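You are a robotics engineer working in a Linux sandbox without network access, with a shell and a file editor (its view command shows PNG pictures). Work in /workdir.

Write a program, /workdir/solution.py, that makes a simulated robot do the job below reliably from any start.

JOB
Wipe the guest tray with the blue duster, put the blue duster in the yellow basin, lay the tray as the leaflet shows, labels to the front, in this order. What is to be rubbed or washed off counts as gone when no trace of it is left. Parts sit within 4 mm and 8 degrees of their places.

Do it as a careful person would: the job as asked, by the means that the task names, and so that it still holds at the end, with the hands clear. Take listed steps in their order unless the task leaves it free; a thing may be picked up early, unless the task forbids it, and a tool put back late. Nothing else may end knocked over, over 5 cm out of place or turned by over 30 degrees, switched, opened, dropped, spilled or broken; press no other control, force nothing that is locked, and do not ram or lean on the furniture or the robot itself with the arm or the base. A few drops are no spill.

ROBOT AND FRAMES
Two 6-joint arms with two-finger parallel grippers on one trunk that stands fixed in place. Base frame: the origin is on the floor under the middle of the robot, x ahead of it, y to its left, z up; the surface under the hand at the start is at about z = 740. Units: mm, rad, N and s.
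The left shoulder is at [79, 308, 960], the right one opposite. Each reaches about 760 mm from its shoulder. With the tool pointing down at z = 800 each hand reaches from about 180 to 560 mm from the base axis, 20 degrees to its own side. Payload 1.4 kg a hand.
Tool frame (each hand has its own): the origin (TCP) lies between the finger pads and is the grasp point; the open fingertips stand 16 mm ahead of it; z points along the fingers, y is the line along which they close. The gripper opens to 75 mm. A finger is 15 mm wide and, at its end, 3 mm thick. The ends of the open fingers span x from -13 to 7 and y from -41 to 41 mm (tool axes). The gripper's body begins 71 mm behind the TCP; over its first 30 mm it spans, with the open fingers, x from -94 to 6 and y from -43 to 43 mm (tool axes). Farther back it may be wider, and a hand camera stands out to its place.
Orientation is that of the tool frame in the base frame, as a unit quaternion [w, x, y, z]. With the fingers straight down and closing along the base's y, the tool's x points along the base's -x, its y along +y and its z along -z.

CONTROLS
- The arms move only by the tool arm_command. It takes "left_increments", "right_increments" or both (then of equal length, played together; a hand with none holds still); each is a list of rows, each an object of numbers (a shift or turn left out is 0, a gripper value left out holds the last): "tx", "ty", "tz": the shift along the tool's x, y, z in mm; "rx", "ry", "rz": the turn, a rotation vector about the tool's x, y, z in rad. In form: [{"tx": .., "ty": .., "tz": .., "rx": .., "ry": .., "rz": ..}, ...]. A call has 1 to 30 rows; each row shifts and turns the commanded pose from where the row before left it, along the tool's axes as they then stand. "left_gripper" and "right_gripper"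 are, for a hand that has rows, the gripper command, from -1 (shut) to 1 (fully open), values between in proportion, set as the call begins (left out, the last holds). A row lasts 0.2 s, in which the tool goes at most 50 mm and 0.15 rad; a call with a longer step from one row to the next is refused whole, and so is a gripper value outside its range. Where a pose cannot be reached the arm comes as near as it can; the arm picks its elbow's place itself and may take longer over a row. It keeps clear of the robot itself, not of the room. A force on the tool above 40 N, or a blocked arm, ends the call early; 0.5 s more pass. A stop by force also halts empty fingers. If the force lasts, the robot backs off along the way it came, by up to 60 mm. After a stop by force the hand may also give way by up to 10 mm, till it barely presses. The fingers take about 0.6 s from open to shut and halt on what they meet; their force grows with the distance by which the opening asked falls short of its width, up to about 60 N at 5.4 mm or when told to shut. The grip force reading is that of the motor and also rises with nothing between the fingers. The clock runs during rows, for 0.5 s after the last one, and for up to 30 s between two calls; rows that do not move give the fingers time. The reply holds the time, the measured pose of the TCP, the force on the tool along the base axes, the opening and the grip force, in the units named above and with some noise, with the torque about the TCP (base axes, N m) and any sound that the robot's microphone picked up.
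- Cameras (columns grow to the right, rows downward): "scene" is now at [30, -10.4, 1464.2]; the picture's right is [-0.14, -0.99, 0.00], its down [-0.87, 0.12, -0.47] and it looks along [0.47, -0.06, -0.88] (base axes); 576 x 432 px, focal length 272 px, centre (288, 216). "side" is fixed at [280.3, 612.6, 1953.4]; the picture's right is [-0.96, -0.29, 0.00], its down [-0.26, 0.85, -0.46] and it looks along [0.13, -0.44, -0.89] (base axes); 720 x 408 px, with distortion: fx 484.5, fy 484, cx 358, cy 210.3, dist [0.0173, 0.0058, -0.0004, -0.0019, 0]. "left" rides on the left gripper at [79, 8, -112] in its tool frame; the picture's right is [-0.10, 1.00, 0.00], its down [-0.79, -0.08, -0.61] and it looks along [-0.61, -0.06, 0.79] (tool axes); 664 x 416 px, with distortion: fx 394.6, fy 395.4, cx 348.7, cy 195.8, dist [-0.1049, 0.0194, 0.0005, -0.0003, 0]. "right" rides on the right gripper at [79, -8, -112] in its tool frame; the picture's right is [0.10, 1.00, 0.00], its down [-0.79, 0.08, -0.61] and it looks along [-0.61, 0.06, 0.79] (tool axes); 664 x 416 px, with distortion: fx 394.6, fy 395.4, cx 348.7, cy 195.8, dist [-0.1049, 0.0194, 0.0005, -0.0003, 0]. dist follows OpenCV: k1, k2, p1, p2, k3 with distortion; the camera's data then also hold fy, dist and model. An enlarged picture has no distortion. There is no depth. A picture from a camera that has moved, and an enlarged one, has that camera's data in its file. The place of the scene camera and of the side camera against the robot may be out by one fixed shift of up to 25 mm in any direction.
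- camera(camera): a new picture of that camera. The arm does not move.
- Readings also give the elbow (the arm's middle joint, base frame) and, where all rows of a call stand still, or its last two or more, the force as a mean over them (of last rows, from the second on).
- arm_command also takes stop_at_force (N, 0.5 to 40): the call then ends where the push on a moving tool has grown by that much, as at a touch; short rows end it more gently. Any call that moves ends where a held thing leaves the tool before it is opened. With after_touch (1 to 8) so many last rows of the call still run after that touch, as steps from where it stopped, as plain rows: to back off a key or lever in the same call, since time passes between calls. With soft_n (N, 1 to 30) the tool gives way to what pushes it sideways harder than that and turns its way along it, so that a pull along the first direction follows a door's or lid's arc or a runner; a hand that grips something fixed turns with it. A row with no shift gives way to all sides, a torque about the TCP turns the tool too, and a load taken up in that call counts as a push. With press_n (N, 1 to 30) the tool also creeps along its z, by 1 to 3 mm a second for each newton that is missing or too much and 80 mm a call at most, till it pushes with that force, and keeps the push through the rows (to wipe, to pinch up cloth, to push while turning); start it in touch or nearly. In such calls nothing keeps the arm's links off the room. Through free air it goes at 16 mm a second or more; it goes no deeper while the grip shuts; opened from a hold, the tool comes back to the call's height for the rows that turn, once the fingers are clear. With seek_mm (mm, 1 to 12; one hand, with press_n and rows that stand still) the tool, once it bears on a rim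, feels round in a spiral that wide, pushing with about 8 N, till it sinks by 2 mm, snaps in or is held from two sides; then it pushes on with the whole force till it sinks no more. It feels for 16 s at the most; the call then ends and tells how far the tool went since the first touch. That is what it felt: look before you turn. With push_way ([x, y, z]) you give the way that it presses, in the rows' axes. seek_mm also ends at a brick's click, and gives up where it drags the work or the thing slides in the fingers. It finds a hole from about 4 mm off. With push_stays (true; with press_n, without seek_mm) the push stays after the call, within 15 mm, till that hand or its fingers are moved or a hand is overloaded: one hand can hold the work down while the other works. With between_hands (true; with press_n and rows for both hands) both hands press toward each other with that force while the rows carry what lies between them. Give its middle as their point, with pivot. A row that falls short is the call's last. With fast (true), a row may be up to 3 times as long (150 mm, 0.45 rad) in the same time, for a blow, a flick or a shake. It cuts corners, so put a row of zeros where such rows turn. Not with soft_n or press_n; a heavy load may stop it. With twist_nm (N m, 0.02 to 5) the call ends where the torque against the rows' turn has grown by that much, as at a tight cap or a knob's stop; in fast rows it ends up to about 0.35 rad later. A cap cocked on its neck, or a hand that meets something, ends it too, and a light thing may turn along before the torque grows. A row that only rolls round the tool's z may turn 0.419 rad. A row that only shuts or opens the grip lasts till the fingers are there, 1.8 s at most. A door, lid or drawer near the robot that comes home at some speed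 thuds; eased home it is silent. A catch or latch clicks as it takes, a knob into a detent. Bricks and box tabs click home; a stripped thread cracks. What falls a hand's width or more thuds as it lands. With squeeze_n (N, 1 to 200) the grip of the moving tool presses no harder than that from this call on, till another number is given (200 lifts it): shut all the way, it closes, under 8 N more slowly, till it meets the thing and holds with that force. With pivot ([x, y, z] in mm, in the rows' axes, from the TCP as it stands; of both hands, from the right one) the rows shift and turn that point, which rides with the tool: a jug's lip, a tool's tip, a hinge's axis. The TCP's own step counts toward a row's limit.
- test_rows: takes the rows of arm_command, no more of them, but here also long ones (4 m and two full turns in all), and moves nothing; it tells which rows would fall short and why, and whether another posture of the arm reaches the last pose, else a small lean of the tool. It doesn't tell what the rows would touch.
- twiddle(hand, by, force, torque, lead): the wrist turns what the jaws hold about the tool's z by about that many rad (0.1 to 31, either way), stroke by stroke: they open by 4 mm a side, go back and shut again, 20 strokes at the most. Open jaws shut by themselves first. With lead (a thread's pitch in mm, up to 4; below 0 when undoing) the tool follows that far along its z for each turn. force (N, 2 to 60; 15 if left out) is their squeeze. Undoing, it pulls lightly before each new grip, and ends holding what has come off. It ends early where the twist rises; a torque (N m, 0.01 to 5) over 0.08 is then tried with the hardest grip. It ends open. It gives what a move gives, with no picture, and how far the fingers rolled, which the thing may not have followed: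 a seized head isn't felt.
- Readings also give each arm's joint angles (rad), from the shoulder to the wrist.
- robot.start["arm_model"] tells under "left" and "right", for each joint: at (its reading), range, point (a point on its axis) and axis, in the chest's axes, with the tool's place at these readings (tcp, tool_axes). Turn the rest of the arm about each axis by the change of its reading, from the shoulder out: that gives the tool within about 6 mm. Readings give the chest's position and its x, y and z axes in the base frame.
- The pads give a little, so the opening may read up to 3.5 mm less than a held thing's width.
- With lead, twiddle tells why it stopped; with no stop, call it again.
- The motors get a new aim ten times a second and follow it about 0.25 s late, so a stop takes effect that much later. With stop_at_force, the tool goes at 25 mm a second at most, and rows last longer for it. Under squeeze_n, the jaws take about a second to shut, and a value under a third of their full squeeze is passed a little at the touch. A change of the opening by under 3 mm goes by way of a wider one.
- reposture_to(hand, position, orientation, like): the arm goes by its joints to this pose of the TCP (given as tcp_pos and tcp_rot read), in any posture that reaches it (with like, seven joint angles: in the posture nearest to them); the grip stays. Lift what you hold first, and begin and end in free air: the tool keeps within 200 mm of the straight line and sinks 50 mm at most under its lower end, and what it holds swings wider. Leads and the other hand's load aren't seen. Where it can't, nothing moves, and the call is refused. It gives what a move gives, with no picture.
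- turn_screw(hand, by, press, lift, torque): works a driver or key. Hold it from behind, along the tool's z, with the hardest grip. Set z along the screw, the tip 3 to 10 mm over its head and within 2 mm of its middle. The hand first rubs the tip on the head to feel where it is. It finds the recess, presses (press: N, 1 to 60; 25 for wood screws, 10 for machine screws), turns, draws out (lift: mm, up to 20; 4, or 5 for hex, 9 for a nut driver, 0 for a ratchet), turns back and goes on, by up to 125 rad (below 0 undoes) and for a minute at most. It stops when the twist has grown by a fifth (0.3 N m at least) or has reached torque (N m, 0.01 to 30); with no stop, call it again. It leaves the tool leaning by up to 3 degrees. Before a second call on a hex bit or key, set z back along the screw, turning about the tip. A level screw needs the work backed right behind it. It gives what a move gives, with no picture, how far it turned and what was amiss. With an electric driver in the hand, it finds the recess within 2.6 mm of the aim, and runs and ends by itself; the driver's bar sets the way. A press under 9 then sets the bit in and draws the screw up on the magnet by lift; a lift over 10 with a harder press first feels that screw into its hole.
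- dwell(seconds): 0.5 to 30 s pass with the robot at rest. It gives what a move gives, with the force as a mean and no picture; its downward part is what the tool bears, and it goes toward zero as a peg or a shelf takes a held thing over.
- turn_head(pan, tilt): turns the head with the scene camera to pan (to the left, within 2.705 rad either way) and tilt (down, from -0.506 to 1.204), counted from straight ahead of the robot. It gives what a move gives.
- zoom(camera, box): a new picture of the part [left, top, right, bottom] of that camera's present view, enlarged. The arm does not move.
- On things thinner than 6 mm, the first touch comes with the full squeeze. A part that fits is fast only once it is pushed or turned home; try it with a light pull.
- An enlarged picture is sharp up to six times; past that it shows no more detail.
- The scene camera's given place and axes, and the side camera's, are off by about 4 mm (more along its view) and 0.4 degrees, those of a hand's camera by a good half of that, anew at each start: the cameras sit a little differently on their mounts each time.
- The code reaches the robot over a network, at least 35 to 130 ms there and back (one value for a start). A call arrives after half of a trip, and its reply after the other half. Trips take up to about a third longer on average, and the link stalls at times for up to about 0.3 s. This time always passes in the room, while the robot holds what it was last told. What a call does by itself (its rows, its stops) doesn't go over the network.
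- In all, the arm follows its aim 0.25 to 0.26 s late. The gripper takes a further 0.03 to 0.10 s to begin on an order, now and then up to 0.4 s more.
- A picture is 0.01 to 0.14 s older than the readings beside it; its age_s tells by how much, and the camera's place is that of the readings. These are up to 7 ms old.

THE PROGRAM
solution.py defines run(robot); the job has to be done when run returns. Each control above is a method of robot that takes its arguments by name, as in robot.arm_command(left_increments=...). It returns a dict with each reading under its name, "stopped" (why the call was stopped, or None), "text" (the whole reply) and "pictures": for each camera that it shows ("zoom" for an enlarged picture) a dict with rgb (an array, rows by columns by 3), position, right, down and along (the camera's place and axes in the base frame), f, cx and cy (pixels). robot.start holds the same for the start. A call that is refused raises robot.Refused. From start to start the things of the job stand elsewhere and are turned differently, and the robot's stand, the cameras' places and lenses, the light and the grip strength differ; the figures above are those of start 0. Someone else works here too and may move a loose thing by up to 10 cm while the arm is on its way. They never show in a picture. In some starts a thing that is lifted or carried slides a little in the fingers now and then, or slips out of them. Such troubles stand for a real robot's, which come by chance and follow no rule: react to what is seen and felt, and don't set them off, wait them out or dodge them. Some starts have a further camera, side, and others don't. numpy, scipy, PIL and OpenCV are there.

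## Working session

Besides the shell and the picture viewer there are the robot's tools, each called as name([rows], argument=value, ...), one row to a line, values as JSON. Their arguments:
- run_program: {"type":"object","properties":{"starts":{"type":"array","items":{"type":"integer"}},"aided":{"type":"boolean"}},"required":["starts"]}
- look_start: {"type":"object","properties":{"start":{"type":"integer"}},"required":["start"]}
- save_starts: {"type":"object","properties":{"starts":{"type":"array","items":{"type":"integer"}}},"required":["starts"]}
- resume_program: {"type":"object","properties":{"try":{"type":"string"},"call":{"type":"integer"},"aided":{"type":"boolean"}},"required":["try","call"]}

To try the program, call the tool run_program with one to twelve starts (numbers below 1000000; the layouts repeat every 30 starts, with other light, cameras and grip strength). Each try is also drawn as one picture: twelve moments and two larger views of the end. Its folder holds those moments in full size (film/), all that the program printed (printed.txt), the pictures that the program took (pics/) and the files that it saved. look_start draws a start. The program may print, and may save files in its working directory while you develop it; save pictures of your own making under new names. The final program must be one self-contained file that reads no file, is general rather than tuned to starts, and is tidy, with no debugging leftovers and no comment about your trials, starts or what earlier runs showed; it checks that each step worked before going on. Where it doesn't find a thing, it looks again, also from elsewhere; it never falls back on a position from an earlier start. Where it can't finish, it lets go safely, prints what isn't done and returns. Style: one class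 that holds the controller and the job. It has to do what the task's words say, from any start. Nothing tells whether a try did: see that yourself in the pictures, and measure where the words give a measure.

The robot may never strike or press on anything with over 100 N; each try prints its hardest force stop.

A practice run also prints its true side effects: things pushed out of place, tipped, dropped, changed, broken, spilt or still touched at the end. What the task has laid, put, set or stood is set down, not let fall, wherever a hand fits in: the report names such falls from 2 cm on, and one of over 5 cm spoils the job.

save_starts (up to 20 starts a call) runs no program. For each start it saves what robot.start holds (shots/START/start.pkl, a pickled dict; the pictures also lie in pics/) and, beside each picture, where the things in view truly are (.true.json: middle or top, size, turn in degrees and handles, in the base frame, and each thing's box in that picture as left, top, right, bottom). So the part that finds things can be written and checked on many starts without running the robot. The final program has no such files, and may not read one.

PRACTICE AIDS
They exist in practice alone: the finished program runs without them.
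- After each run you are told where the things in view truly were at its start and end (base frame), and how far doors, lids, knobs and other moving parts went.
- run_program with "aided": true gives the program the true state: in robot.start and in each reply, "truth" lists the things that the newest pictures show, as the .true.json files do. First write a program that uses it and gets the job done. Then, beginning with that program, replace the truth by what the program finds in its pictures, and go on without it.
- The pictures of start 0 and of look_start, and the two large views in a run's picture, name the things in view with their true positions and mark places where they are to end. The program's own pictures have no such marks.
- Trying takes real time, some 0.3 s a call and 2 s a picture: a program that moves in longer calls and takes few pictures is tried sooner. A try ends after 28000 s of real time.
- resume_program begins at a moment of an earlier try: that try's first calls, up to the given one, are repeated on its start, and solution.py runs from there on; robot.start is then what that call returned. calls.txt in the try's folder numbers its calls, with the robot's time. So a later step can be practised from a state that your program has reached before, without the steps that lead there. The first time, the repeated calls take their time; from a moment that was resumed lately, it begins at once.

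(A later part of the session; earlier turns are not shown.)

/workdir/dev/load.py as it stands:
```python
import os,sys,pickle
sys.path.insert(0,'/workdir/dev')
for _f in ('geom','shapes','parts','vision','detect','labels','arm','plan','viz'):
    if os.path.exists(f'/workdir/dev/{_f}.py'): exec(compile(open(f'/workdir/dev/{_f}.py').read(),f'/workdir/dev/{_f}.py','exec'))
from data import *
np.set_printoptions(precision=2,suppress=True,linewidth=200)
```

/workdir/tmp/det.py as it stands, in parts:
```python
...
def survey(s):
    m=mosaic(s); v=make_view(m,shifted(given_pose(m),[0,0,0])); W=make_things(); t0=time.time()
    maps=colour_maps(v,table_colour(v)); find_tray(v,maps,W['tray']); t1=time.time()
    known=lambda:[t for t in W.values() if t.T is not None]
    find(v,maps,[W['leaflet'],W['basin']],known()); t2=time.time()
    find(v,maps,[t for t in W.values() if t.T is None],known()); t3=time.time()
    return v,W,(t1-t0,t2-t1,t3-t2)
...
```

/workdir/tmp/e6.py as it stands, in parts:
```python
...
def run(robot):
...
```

View /workdir/tmp/a.png

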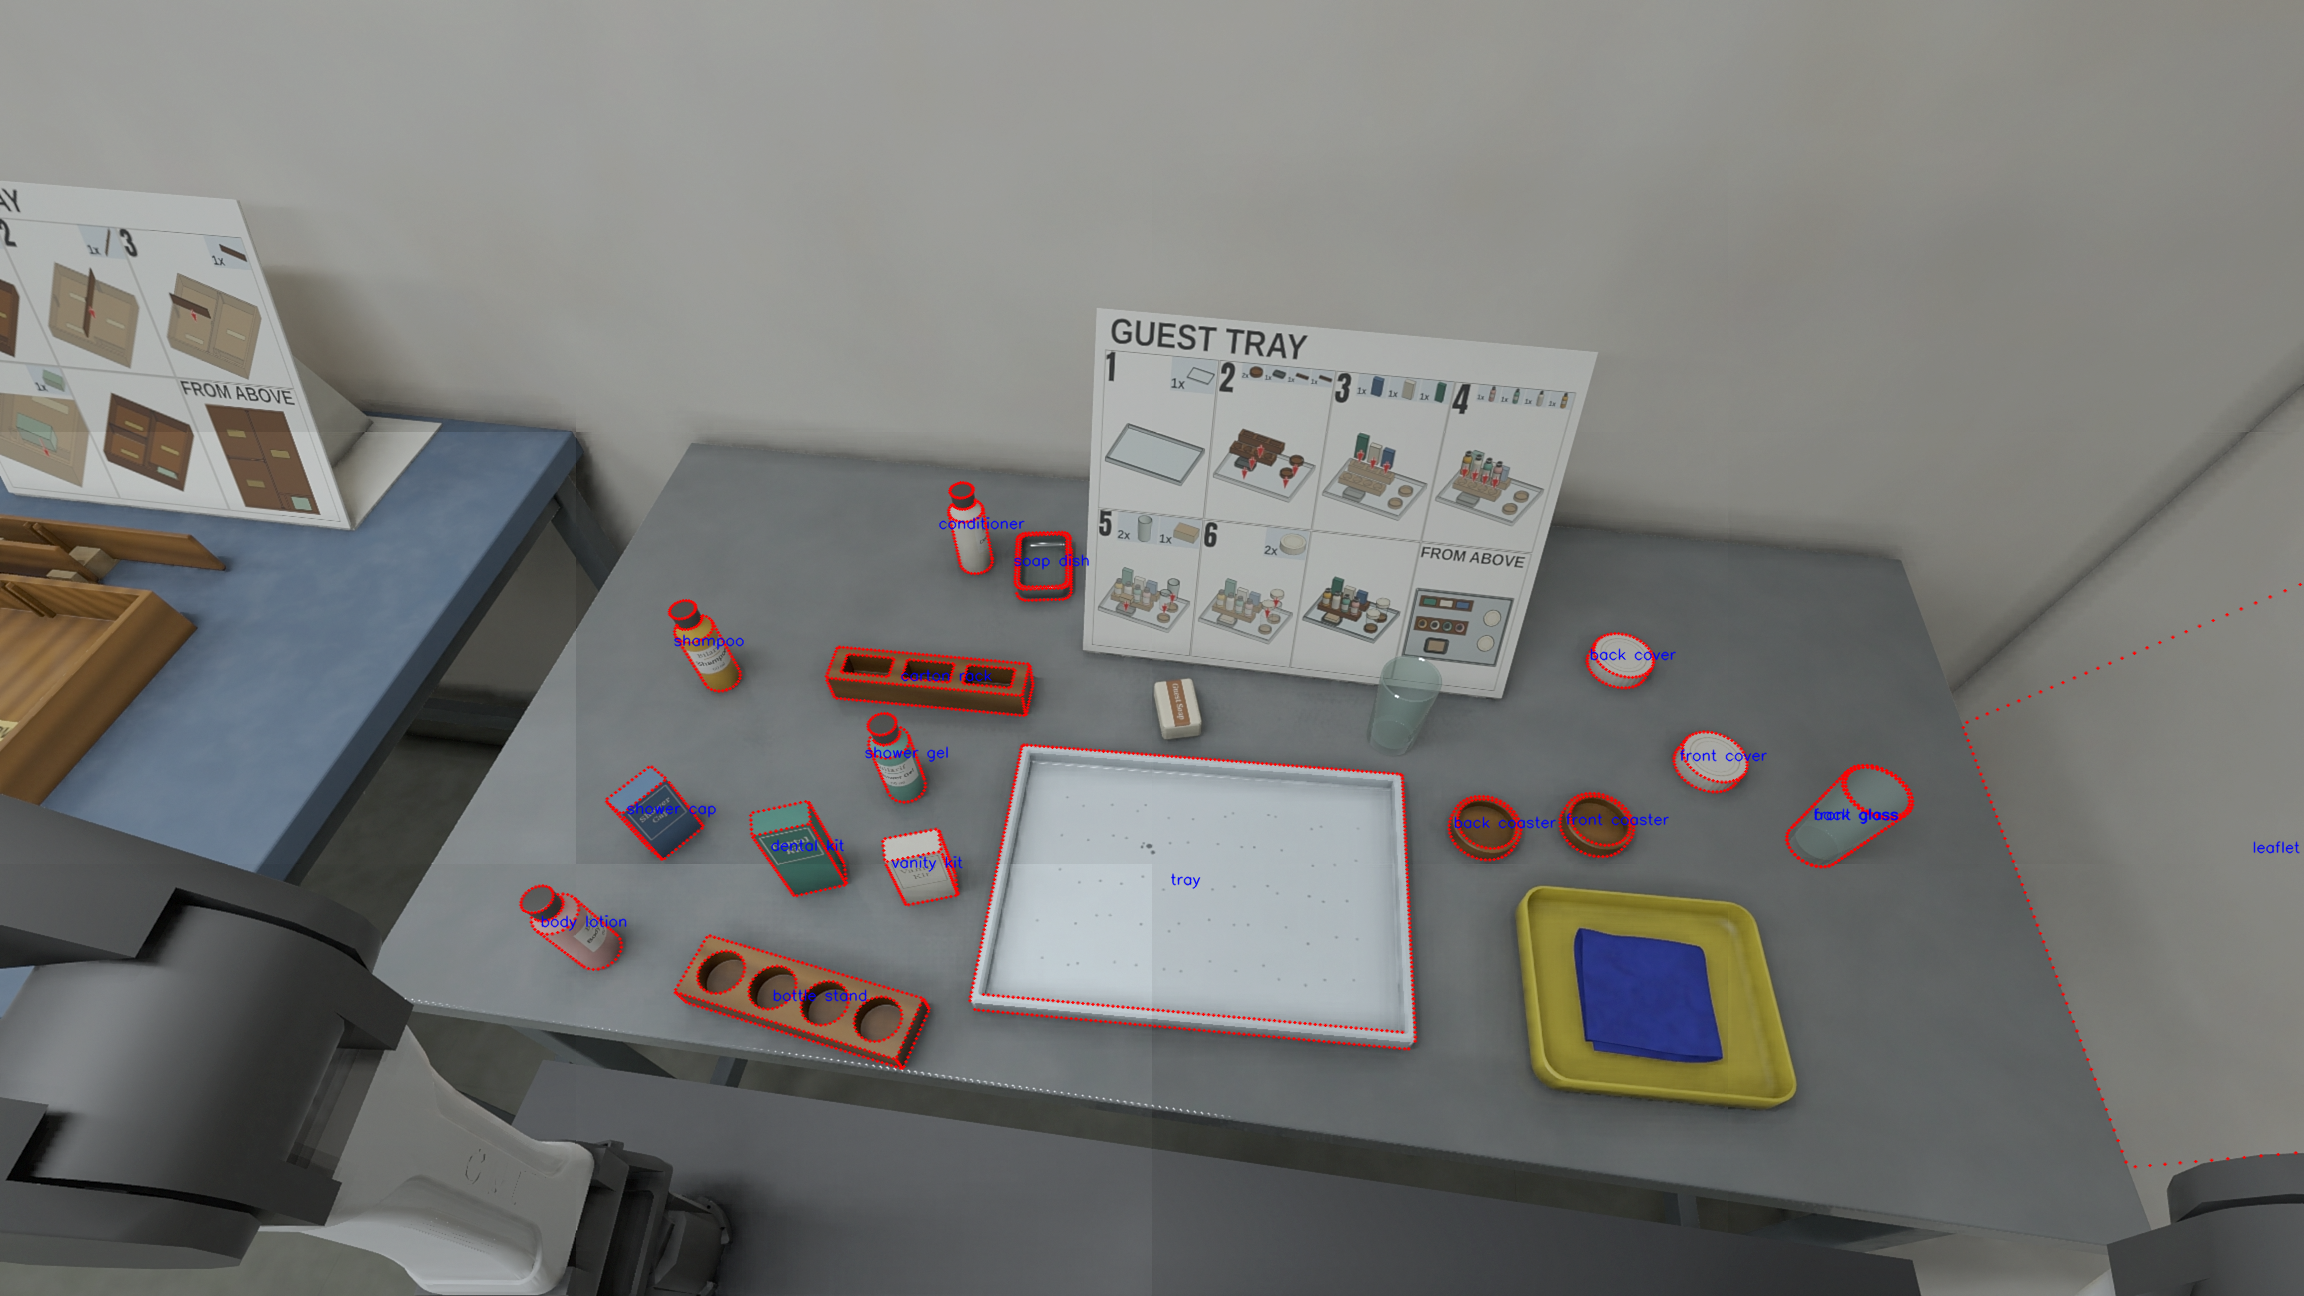

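run_program(starts=[21,22,23,24,25,26,27,28,29])

```text
start 21: the program ran to its end; ended at 9 s after 15 calls; force stops 0; side effects: none; picture: runs/014_start21/film.png
truly, at the start (base frame, mm): blue duster middle [355.0, -203.0, 750.0]; guest tray middle [406.0, 154.0, 750.0], turned -90.0 degrees; basin top [355.0, -203.0, 744.0], turned -102.0 degrees; teak bottle stand middle [313.0, 494.0, 752.0], turned -104.0 degrees; shampoo miniature middle [579.0, 96.0, 787.0], turned 21.0 degrees; conditioner miniature middle [400.0, 553.0, 787.0], turned 73.0 degrees; shower gel miniature middle [242.0, 346.0, 787.0], turned -7.0 degrees; body lotion miniature middle [618.0, 562.0, 787.0], turned 113.0 degrees; teak carton rack middle [469.0, 629.0, 755.0], turned -86.0 degrees; dental kit carton middle [602.0, 649.0, 790.0], turned -2.0 degrees; vanity kit carton middle [315.0, 674.0, 777.0], turned 108.0 degrees; shower cap carton middle [414.0, 421.0, 777.0], turned 85.0 degrees; grey soap dish middle [587.0, 445.0, 749.0], turned -110.0 degrees; wrapped guest soap middle [716.0, 490.0, 751.0], turned -60.0 degrees; teak coaster middle [604.0, -13.0, 748.0], turned -149.0 degrees; tooth glass middle [593.0, -123.0, 783.0], turned 20.0 degrees
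truly, at the end (base frame, mm): blue duster middle [355.0, -203.0, 750.0]; guest tray middle [406.0, 154.0, 750.0], turned -90.0 degrees; basin top [355.0, -203.0, 744.0], turned -102.0 degrees; teak bottle stand middle [313.0, 494.0, 752.0], turned -104.0 degrees; shampoo miniature middle [579.0, 96.0, 787.0], turned 21.0 degrees; conditioner miniature middle [400.0, 553.0, 787.0], turned 73.0 degrees; shower gel miniature middle [242.0, 346.0, 787.0], turned -7.0 degrees; body lotion miniature middle [618.0, 562.0, 787.0], turned 113.0 degrees; teak carton rack middle [469.0, 629.0, 755.0], turned -86.0 degrees; dental kit carton middle [602.0, 649.0, 790.0], turned -2.0 degrees; vanity kit carton middle [315.0, 674.0, 777.0], turned 108.0 degrees; shower cap carton middle [414.0, 421.0, 777.0], turned 85.0 degrees; grey soap dish middle [587.0, 445.0, 749.0], turned -110.0 degrees; wrapped guest soap middle [716.0, 490.0, 751.0], turned -60.0 degrees; teak coaster middle [604.0, -13.0, 748.0], turned -149.0 degrees; tooth glass middle [593.0, -123.0, 783.0], turned 20.0 degrees
0.166 None

start 22: the program ran to its end; ended at 8 s after 15 calls; force stops 0; side effects: none; picture: runs/014_start22/film.png
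truly, at the start (base frame, mm): blue duster middle [289.0, -123.0, 750.0]; guest tray middle [337.0, 184.0, 750.0], turned -96.0 degrees; basin top [289.0, -124.0, 744.0], turned -87.0 degrees; teak bottle stand middle [280.0, 506.0, 752.0], turned -91.0 degrees; shampoo miniature middle [272.0, 742.0, 787.0], turned 62.0 degrees; conditioner miniature middle [642.0, 580.0, 787.0], turned 155.0 degrees; shower gel miniature middle [549.0, 286.0, 787.0], turned 148.0 degrees; body lotion miniature middle [221.0, 658.0, 787.0], turned 97.0 degrees; teak carton rack middle [525.0, 680.0, 755.0], turned 1.0 degrees; dental kit carton middle [509.0, 422.0, 790.0], turned 80.0 degrees; vanity kit carton middle [349.0, 431.0, 777.0], turned 71.0 degrees; shower cap carton middle [618.0, 517.0, 777.0], turned -89.0 degrees; grey soap dish middle [456.0, 585.0, 749.0], turned 130.0 degrees; wrapped guest soap middle [438.0, 482.0, 751.0], turned -51.0 degrees; teak coaster middle [659.0, -117.0, 748.0], turned 101.0 degrees; tooth glass middle [540.0, -1.0, 783.0], turned -124.0 degrees
truly, at the end (base frame, mm): blue duster middle [289.0, -123.0, 750.0]; guest tray middle [337.0, 184.0, 750.0], turned -96.0 degrees; basin top [289.0, -124.0, 744.0], turned -87.0 degrees; teak bottle stand middle [280.0, 506.0, 752.0], turned -91.0 degrees; shampoo miniature middle [272.0, 742.0, 787.0], turned 62.0 degrees; conditioner miniature middle [642.0, 580.0, 787.0], turned 155.0 degrees; shower gel miniature middle [549.0, 286.0, 787.0], turned 148.0 degrees; body lotion miniature middle [221.0, 658.0, 787.0], turned 97.0 degrees; teak carton rack middle [525.0, 680.0, 755.0], turned 1.0 degrees; dental kit carton middle [509.0, 422.0, 790.0], turned 80.0 degrees; vanity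 kit carton middle [349.0, 431.0, 777.0], turned 71.0 degrees; shower cap carton middle [618.0, 517.0, 777.0], turned -89.0 degrees; grey soap dish middle [456.0, 585.0, 749.0], turned 130.0 degrees; wrapped guest soap middle [438.0, 482.0, 751.0], turned -51.0 degrees; teak coaster middle [659.0, -117.0, 748.0], turned 101.0 degrees; tooth glass middle [540.0, -1.0, 783.0], turned -124.0 degrees
0.318 None

start 23: the program ran to its end; ended at 8 s after 15 calls; force stops 0; side effects: none; picture: runs/014_start23/film.png
truly, at the start (base frame, mm): blue duster middle [331.0, -324.0, 750.0]; guest tray middle [337.0, -14.0, 750.0], turned -97.0 degrees; basin top [331.0, -324.0, 744.0], turned -92.0 degrees; teak bottle stand middle [246.0, 342.0, 752.0], turned -93.0 degrees; shampoo miniature middle [464.0, 241.0, 787.0], turned -157.0 degrees; conditioner miniature middle [383.0, 469.0, 787.0], turned 2.0 degrees; shower gel miniature middle [359.0, 221.0, 787.0], turned 171.0 degrees; body lotion miniature middle [363.0, 375.0, 787.0], turned 113.0 degrees; teak carton rack middle [629.0, 319.0, 755.0], turned 162.0 degrees; dental kit carton middle [583.0, 22.0, 790.0], turned 141.0 degrees; vanity kit carton middle [359.0, 521.0, 777.0], turned 179.0 degrees; shower cap carton middle [491.0, 414.0, 777.0], turned -10.0 degrees; grey soap dish middle [503.0, 526.0, 749.0], turned 150.0 degrees; wrapped guest soap middle [585.0, 226.0, 751.0], turned 23.0 degrees; teak coaster middle [476.0, -337.0, 748.0], turned 92.0 degrees; tooth glass middle [582.0, -127.0, 783.0], turned 155.0 degrees
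truly, at the end (base frame, mm): blue duster middle [331.0, -324.0, 750.0]; guest tray middle [337.0, -14.0, 750.0], turned -97.0 degrees; basin top [331.0, -324.0, 744.0], turned -92.0 degrees; teak bottle stand middle [246.0, 342.0, 752.0], turned -93.0 degrees; shampoo miniature middle [464.0, 241.0, 787.0], turned -157.0 degrees; conditioner miniature middle [383.0, 469.0, 787.0], turned 2.0 degrees; shower gel miniature middle [359.0, 221.0, 787.0], turned 171.0 degrees; body lotion miniature middle [363.0, 375.0, 787.0], turned 113.0 degrees; teak carton rack middle [629.0, 319.0, 755.0], turned 162.0 degrees; dental kit carton middle [583.0, 22.0, 790.0], turned 141.0 degrees; vanity kit carton middle [359.0, 521.0, 777.0], turned 179.0 degrees; shower cap carton middle [491.0, 414.0, 777.0], turned -10.0 degrees; grey soap dish middle [503.0, 526.0, 749.0], turned 150.0 degrees; wrapped guest soap middle [585.0, 226.0, 751.0], turned 23.0 degrees; teak coaster middle [476.0, -337.0, 748.0], turned 92.0 degrees; tooth glass middle [582.0, -127.0, 783.0], turned 155.0 degrees
0.063 None

start 24: the program ran to its end; ended at 8 s after 15 calls; force stops 0; side effects: none; picture: runs/014_start24/film.png
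truly, at the start (base frame, mm): blue duster middle [303.0, -230.0, 750.0]; guest tray middle [425.0, 109.0, 750.0], turned 95.0 degrees; basin top [303.0, -230.0, 744.0], turned -90.0 degrees; teak bottle stand middle [230.0, 500.0, 752.0], turned -95.0 degrees; shampoo miniature middle [323.0, 378.0, 787.0], turned -58.0 degrees; conditioner miniature middle [217.0, 247.0, 787.0], turned -13.0 degrees; shower gel miniature middle [382.0, 649.0, 787.0], turned -45.0 degrees; body lotion miniature middle [419.0, 349.0, 787.0], turned -116.0 degrees; teak carton rack middle [462.0, 617.0, 755.0], turned 97.0 degrees; dental kit carton middle [311.0, 486.0, 790.0], turned 21.0 degrees; vanity kit carton middle [315.0, 580.0, 777.0], turned -74.0 degrees; shower cap carton middle [372.0, 582.0, 777.0], turned -110.0 degrees; grey soap dish middle [531.0, 407.0, 749.0], turned 17.0 degrees; wrapped guest soap middle [692.0, 484.0, 751.0], turned -86.0 degrees; teak coaster middle [652.0, -219.0, 748.0], turned 109.0 degrees; tooth glass middle [737.0, -262.0, 783.0], turned 100.0 degrees
truly, at the end (base frame, mm): blue duster middle [303.0, -230.0, 750.0]; guest tray middle [425.0, 109.0, 750.0], turned 95.0 degrees; basin top [303.0, -230.0, 744.0], turned -90.0 degrees; teak bottle stand middle [230.0, 500.0, 752.0], turned -95.0 degrees; shampoo miniature middle [323.0, 378.0, 787.0], turned -58.0 degrees; conditioner miniature middle [217.0, 247.0, 787.0], turned -13.0 degrees; shower gel miniature middle [382.0, 649.0, 787.0], turned -45.0 degrees; body lotion miniature middle [419.0, 349.0, 787.0], turned -116.0 degrees; teak carton rack middle [462.0, 617.0, 755.0], turned 97.0 degrees; dental kit carton middle [311.0, 486.0, 790.0], turned 21.0 degrees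; vanity kit carton middle [315.0, 580.0, 777.0], turned -74.0 degrees; shower cap carton middle [372.0, 582.0, 777.0], turned -110.0 degrees; grey soap dish middle [531.0, 407.0, 749.0], turned 17.0 degrees; wrapped guest soap middle [692.0, 484.0, 751.0], turned -86.0 degrees; teak coaster middle [652.0, -219.0, 748.0], turned 109.0 degrees; tooth glass middle [737.0, -262.0, 783.0], turned 100.0 degrees
0.325 None

start 25: the program ran to its end; ended at 9 s after 15 calls; force stops 0; side effects: none; picture: runs/014_start25/film.png
truly, at the start (base frame, mm): blue duster middle [344.0, -298.0, 750.0]; guest tray middle [411.0, 45.0, 750.0], turned -90.0 degrees; basin top [344.0, -298.0, 744.0], turned -86.0 degrees; teak bottle stand middle [270.0, 367.0, 752.0], turned -90.0 degrees; shampoo miniature middle [384.0, 353.0, 787.0], turned 108.0 degrees; conditioner miniature middle [411.0, 541.0, 787.0], turned -159.0 degrees; shower gel miniature middle [631.0, 439.0, 787.0], turned 6.0 degrees; body lotion miniature middle [597.0, 115.0, 787.0], turned -116.0 degrees; teak carton rack middle [593.0, 567.0, 755.0], turned 5.0 degrees; dental kit carton middle [434.0, 268.0, 790.0], turned -166.0 degrees; vanity kit carton middle [457.0, 333.0, 777.0], turned 84.0 degrees; shower cap carton middle [445.0, 421.0, 777.0], turned 103.0 degrees; grey soap dish middle [755.0, 353.0, 749.0], turned -18.0 degrees; wrapped guest soap middle [567.0, 284.0, 751.0], turned 156.0 degrees; teak coaster middle [541.0, -196.0, 748.0], turned -149.0 degrees; tooth glass middle [603.0, -29.0, 783.0], turned -23.0 degrees
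truly, at the end (base frame, mm): blue duster middle [344.0, -298.0, 750.0]; guest tray middle [411.0, 45.0, 750.0], turned -90.0 degrees; basin top [344.0, -298.0, 744.0], turned -86.0 degrees; teak bottle stand middle [270.0, 367.0, 752.0], turned -90.0 degrees; shampoo miniature middle [384.0, 353.0, 787.0], turned 108.0 degrees; conditioner miniature middle [411.0, 541.0, 787.0], turned -159.0 degrees; shower gel miniature middle [631.0, 439.0, 787.0], turned 6.0 degrees; body lotion miniature middle [597.0, 115.0, 787.0], turned -116.0 degrees; teak carton rack middle [593.0, 567.0, 755.0], turned 5.0 degrees; dental kit carton middle [434.0, 268.0, 790.0], turned -166.0 degrees; vanity kit carton middle [457.0, 333.0, 777.0], turned 84.0 degrees; shower cap carton middle [445.0, 421.0, 777.0], turned 103.0 degrees; grey soap dish middle [755.0, 353.0, 749.0], turned -18.0 degrees; wrapped guest soap middle [567.0, 284.0, 751.0], turned 156.0 degrees; teak coaster middle [541.0, -196.0, 748.0], turned -149.0 degrees; tooth glass middle [603.0, -29.0, 783.0], turned -23.0 degrees
0.054 None

start 26: the program ran to its end; ended at 8 s after 15 calls; force stops 0; side effects: none; picture: runs/014_start26/film.png
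truly, at the start (base frame, mm): blue duster middle [300.0, -293.0, 750.0]; guest tray middle [360.0, 50.0, 750.0], turned -90.0 degrees; basin top [300.0, -293.0, 744.0], turned -93.0 degrees; teak bottle stand middle [229.0, 446.0, 752.0], turned -95.0 degrees; shampoo miniature middle [531.0, 226.0, 787.0], turned 176.0 degrees; conditioner miniature middle [323.0, 549.0, 787.0], turned 162.0 degrees; shower gel miniature middle [223.0, 272.0, 787.0], turned -106.0 degrees; body lotion miniature middle [655.0, 314.0, 787.0], turned -123.0 degrees; teak carton rack middle [439.0, 354.0, 755.0], turned -98.0 degrees; dental kit carton middle [307.0, 323.0, 790.0], turned -90.0 degrees; vanity kit carton middle [535.0, 65.0, 777.0], turned -70.0 degrees; shower cap carton middle [528.0, 575.0, 777.0], turned 93.0 degrees; grey soap dish middle [597.0, 469.0, 749.0], turned 7.0 degrees; wrapped guest soap middle [567.0, 311.0, 751.0], turned -140.0 degrees; teak coaster middle [443.0, -483.0, 748.0], turned 42.0 degrees; tooth glass middle [596.0, -277.0, 783.0], turned 57.0 degrees
truly, at the end (base frame, mm): blue duster middle [300.0, -293.0, 750.0]; guest tray middle [360.0, 50.0, 750.0], turned -90.0 degrees; basin top [300.0, -293.0, 744.0], turned -93.0 degrees; teak bottle stand middle [229.0, 446.0, 752.0], turned -95.0 degrees; shampoo miniature middle [531.0, 226.0, 787.0], turned 176.0 degrees; conditioner miniature middle [323.0, 549.0, 787.0], turned 162.0 degrees; shower gel miniature middle [223.0, 272.0, 787.0], turned -106.0 degrees; body lotion miniature middle [655.0, 314.0, 787.0], turned -123.0 degrees; teak carton rack middle [439.0, 354.0, 755.0], turned -98.0 degrees; dental kit carton middle [307.0, 323.0, 790.0], turned -90.0 degrees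; vanity kit carton middle [535.0, 65.0, 777.0], turned -70.0 degrees; shower cap carton middle [528.0, 575.0, 777.0], turned 93.0 degrees; grey soap dish middle [597.0, 469.0, 749.0], turned 7.0 degrees; wrapped guest soap middle [567.0, 311.0, 751.0], turned -140.0 degrees; teak coaster middle [443.0, -483.0, 748.0], turned 42.0 degrees; tooth glass middle [596.0, -277.0, 783.0], turned 57.0 degrees
0.108 None

start 27: the program ran to its end; ended at 8 s after 15 calls; force stops 0; side effects: none; picture: runs/014_start27/film.png
truly, at the start (base frame, mm): blue duster middle [242.0, -374.0, 750.0]; guest tray middle [305.0, -48.0, 750.0], turned -92.0 degrees; basin top [241.0, -374.0, 744.0], turned -80.0 degrees; teak bottle stand middle [210.0, 364.0, 752.0], turned 88.0 degrees; shampoo miniature middle [360.0, 207.0, 787.0], turned 95.0 degrees; conditioner miniature middle [236.0, 173.0, 787.0], turned 6.0 degrees; shower gel miniature middle [502.0, 256.0, 787.0], turned -47.0 degrees; body lotion miniature middle [350.0, 331.0, 787.0], turned -128.0 degrees; teak carton rack middle [431.0, 296.0, 755.0], turned 88.0 degrees; dental kit carton middle [536.0, 413.0, 790.0], turned -169.0 degrees; vanity kit carton middle [408.0, 435.0, 777.0], turned 13.0 degrees; shower cap carton middle [575.0, 248.0, 777.0], turned 48.0 degrees; grey soap dish middle [658.0, 261.0, 749.0], turned 73.0 degrees; wrapped guest soap middle [510.0, 127.0, 751.0], turned 80.0 degrees; teak coaster middle [401.0, -288.0, 748.0], turned -86.0 degrees; tooth glass middle [412.0, -384.0, 783.0], turned -114.0 degrees
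truly, at the end (base frame, mm): blue duster middle [242.0, -374.0, 750.0]; guest tray middle [305.0, -48.0, 750.0], turned -92.0 degrees; basin top [241.0, -374.0, 744.0], turned -80.0 degrees; teak bottle stand middle [210.0, 364.0, 752.0], turned 88.0 degrees; shampoo miniature middle [360.0, 207.0, 787.0], turned 95.0 degrees; conditioner miniature middle [236.0, 173.0, 787.0], turned 6.0 degrees; shower gel miniature middle [502.0, 256.0, 787.0], turned -47.0 degrees; body lotion miniature middle [350.0, 331.0, 787.0], turned -128.0 degrees; teak carton rack middle [431.0, 296.0, 755.0], turned 88.0 degrees; dental kit carton middle [536.0, 413.0, 790.0], turned -169.0 degrees; vanity kit carton middle [408.0, 435.0, 777.0], turned 13.0 degrees; shower cap carton middle [575.0, 248.0, 777.0], turned 48.0 degrees; grey soap dish middle [658.0, 261.0, 749.0], turned 73.0 degrees; wrapped guest soap middle [510.0, 127.0, 751.0], turned 80.0 degrees; teak coaster middle [401.0, -288.0, 748.0], turned -86.0 degrees; tooth glass middle [412.0, -384.0, 783.0], turned -114.0 degrees
-0.035 None

start 28: the program ran to its end; ended at 8 s after 15 calls; force stops 0; side effects: none; picture: runs/014_start28/film.png
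truly, at the start (base frame, mm): blue duster middle [309.0, -194.0, 750.0]; guest tray middle [360.0, 150.0, 750.0], turned -90.0 degrees; basin top [309.0, -195.0, 744.0], turned -86.0 degrees; teak bottle stand middle [250.0, 663.0, 752.0], turned -83.0 degrees; shampoo miniature middle [434.0, 367.0, 787.0], turned -167.0 degrees; conditioner miniature middle [342.0, 656.0, 787.0], turned 75.0 degrees; shower gel miniature middle [196.0, 250.0, 787.0], turned 98.0 degrees; body lotion miniature middle [426.0, 463.0, 787.0], turned 57.0 degrees; teak carton rack middle [419.0, 550.0, 755.0], turned -11.0 degrees; dental kit carton middle [541.0, 127.0, 790.0], turned -29.0 degrees; vanity kit carton middle [540.0, 383.0, 777.0], turned 146.0 degrees; shower cap carton middle [619.0, 441.0, 777.0], turned 130.0 degrees; grey soap dish middle [592.0, 612.0, 749.0], turned 113.0 degrees; wrapped guest soap middle [305.0, 409.0, 751.0], turned -146.0 degrees; teak coaster middle [506.0, -393.0, 748.0], turned 146.0 degrees; tooth glass middle [567.0, -94.0, 783.0], turned 0.0 degrees
truly, at the end (base frame, mm): blue duster middle [309.0, -194.0, 750.0]; guest tray middle [360.0, 150.0, 750.0], turned -90.0 degrees; basin top [309.0, -195.0, 744.0], turned -86.0 degrees; teak bottle stand middle [250.0, 663.0, 752.0], turned -83.0 degrees; shampoo miniature middle [434.0, 367.0, 787.0], turned -167.0 degrees; conditioner miniature middle [342.0, 656.0, 787.0], turned 75.0 degrees; shower gel miniature middle [196.0, 250.0, 787.0], turned 98.0 degrees; body lotion miniature middle [426.0, 463.0, 787.0], turned 57.0 degrees; teak carton rack middle [419.0, 550.0, 755.0], turned -11.0 degrees; dental kit carton middle [541.0, 127.0, 790.0], turned -29.0 degrees; vanity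 kit carton middle [540.0, 383.0, 777.0], turned 146.0 degrees; shower cap carton middle [619.0, 441.0, 777.0], turned 130.0 degrees; grey soap dish middle [592.0, 612.0, 749.0], turned 113.0 degrees; wrapped guest soap middle [305.0, 409.0, 751.0], turned -146.0 degrees; teak coaster middle [506.0, -393.0, 748.0], turned 146.0 degrees; tooth glass middle [567.0, -94.0, 783.0], turned 0.0 degrees
0.161 None

start 29: the program ran to its end; ended at 8 s after 15 calls; force stops 0; side effects: none; picture: runs/014_start29/film.png
truly, at the start (base frame, mm): blue duster middle [237.0, -231.0, 750.0]; guest tray middle [310.0, 100.0, 750.0], turned -90.0 degrees; basin top [236.0, -231.0, 744.0], turned -90.0 degrees; teak bottle stand middle [201.0, 470.0, 752.0], turned -74.0 degrees; shampoo miniature middle [497.0, 147.0, 787.0], turned -94.0 degrees; conditioner miniature middle [185.0, 322.0, 787.0], turned 44.0 degrees; shower gel miniature middle [313.0, 317.0, 787.0], turned -53.0 degrees; body lotion miniature middle [510.0, 337.0, 787.0], turned 38.0 degrees; teak carton rack middle [394.0, 394.0, 755.0], turned -82.0 degrees; dental kit carton middle [204.0, 647.0, 790.0], turned -58.0 degrees; vanity kit carton middle [621.0, 368.0, 777.0], turned -14.0 degrees; shower cap carton middle [484.0, 204.0, 777.0], turned -29.0 degrees; grey soap dish middle [512.0, 442.0, 749.0], turned 79.0 degrees; wrapped guest soap middle [470.0, 621.0, 751.0], turned 48.0 degrees; teak coaster middle [631.0, -292.0, 748.0], turned 10.0 degrees; tooth glass middle [506.0, -20.0, 783.0], turned -162.0 degrees
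truly, at the end (base frame, mm): blue duster middle [237.0, -231.0, 750.0]; guest tray middle [310.0, 100.0, 750.0], turned -90.0 degrees; basin top [236.0, -231.0, 744.0], turned -90.0 degrees; teak bottle stand middle [201.0, 470.0, 752.0], turned -74.0 degrees; shampoo miniature middle [497.0, 147.0, 787.0], turned -94.0 degrees; conditioner miniature middle [185.0, 322.0, 787.0], turned 44.0 degrees; shower gel miniature middle [313.0, 317.0, 787.0], turned -53.0 degrees; body lotion miniature middle [510.0, 337.0, 787.0], turned 38.0 degrees; teak carton rack middle [394.0, 394.0, 755.0], turned -82.0 degrees; dental kit carton middle [204.0, 647.0, 790.0], turned -58.0 degrees; vanity kit carton middle [621.0, 368.0, 777.0], turned -14.0 degrees; shower cap carton middle [484.0, 204.0, 777.0], turned -29.0 degrees; grey soap dish middle [512.0, 442.0, 749.0], turned 79.0 degrees; wrapped guest soap middle [470.0, 621.0, 751.0], turned 48.0 degrees; teak coaster middle [631.0, -292.0, 748.0], turned 10.0 degrees; tooth glass middle [506.0, -20.0, 783.0], turned -162.0 degrees
0.312 None
```

```bash
cd /workdir && cat > tmp/prof.py <<'E'
import cProfile,pstats,sys
sys.path.insert(0,'/workdir/tmp')
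from det import *
cProfile.run('survey(3)','/tmp/p.out'); pstats.Stats('/tmp/p.out').sort_stats('tottime').print_stats(14)
E
./py ../tmp/prof.py | tail -22
```

```text
         1030982 function calls (1030958 primitive calls) in 16.219 seconds

   Ordered by: internal time
   List reduced from 373 to 14 due to restriction <14>

   ncalls  tottime  percall  cumtime  percall filename:lineno(function)
     1935    6.632    0.003    6.632    0.003 /workdir/dev/vision.py:14(project)
      156    3.119    0.020   12.043    0.077 /workdir/dev/detect.py:54(colour_scores)
      171    1.489    0.009    2.301    0.013 /workdir/dev/vision.py:140(search_step)
     2278    0.810    0.000    0.810    0.000 {remap}
    31659    0.591    0.000    0.591    0.000 {method 'reduce' of 'numpy.ufunc' objects}
     2940    0.551    0.000    1.054    0.000 /workdir/dev/detect.py:73(<genexpr>)
    16485    0.472    0.000    0.472    0.000 {method 'astype' of 'numpy.ndarray' objects}
      102    0.127    0.001    3.629    0.036 /workdir/dev/vision.py:162(fit)
     2235    0.126    0.000    1.207    0.001 /workdir/dev/vision.py:33(sample)
        1    0.103    0.103    0.117    0.117 /workdir/dev/detect.py:24(colour_maps)
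      408    0.065    0.000    0.517    0.001 /workdir/dev/vision.py:105(edge_profiles)
```

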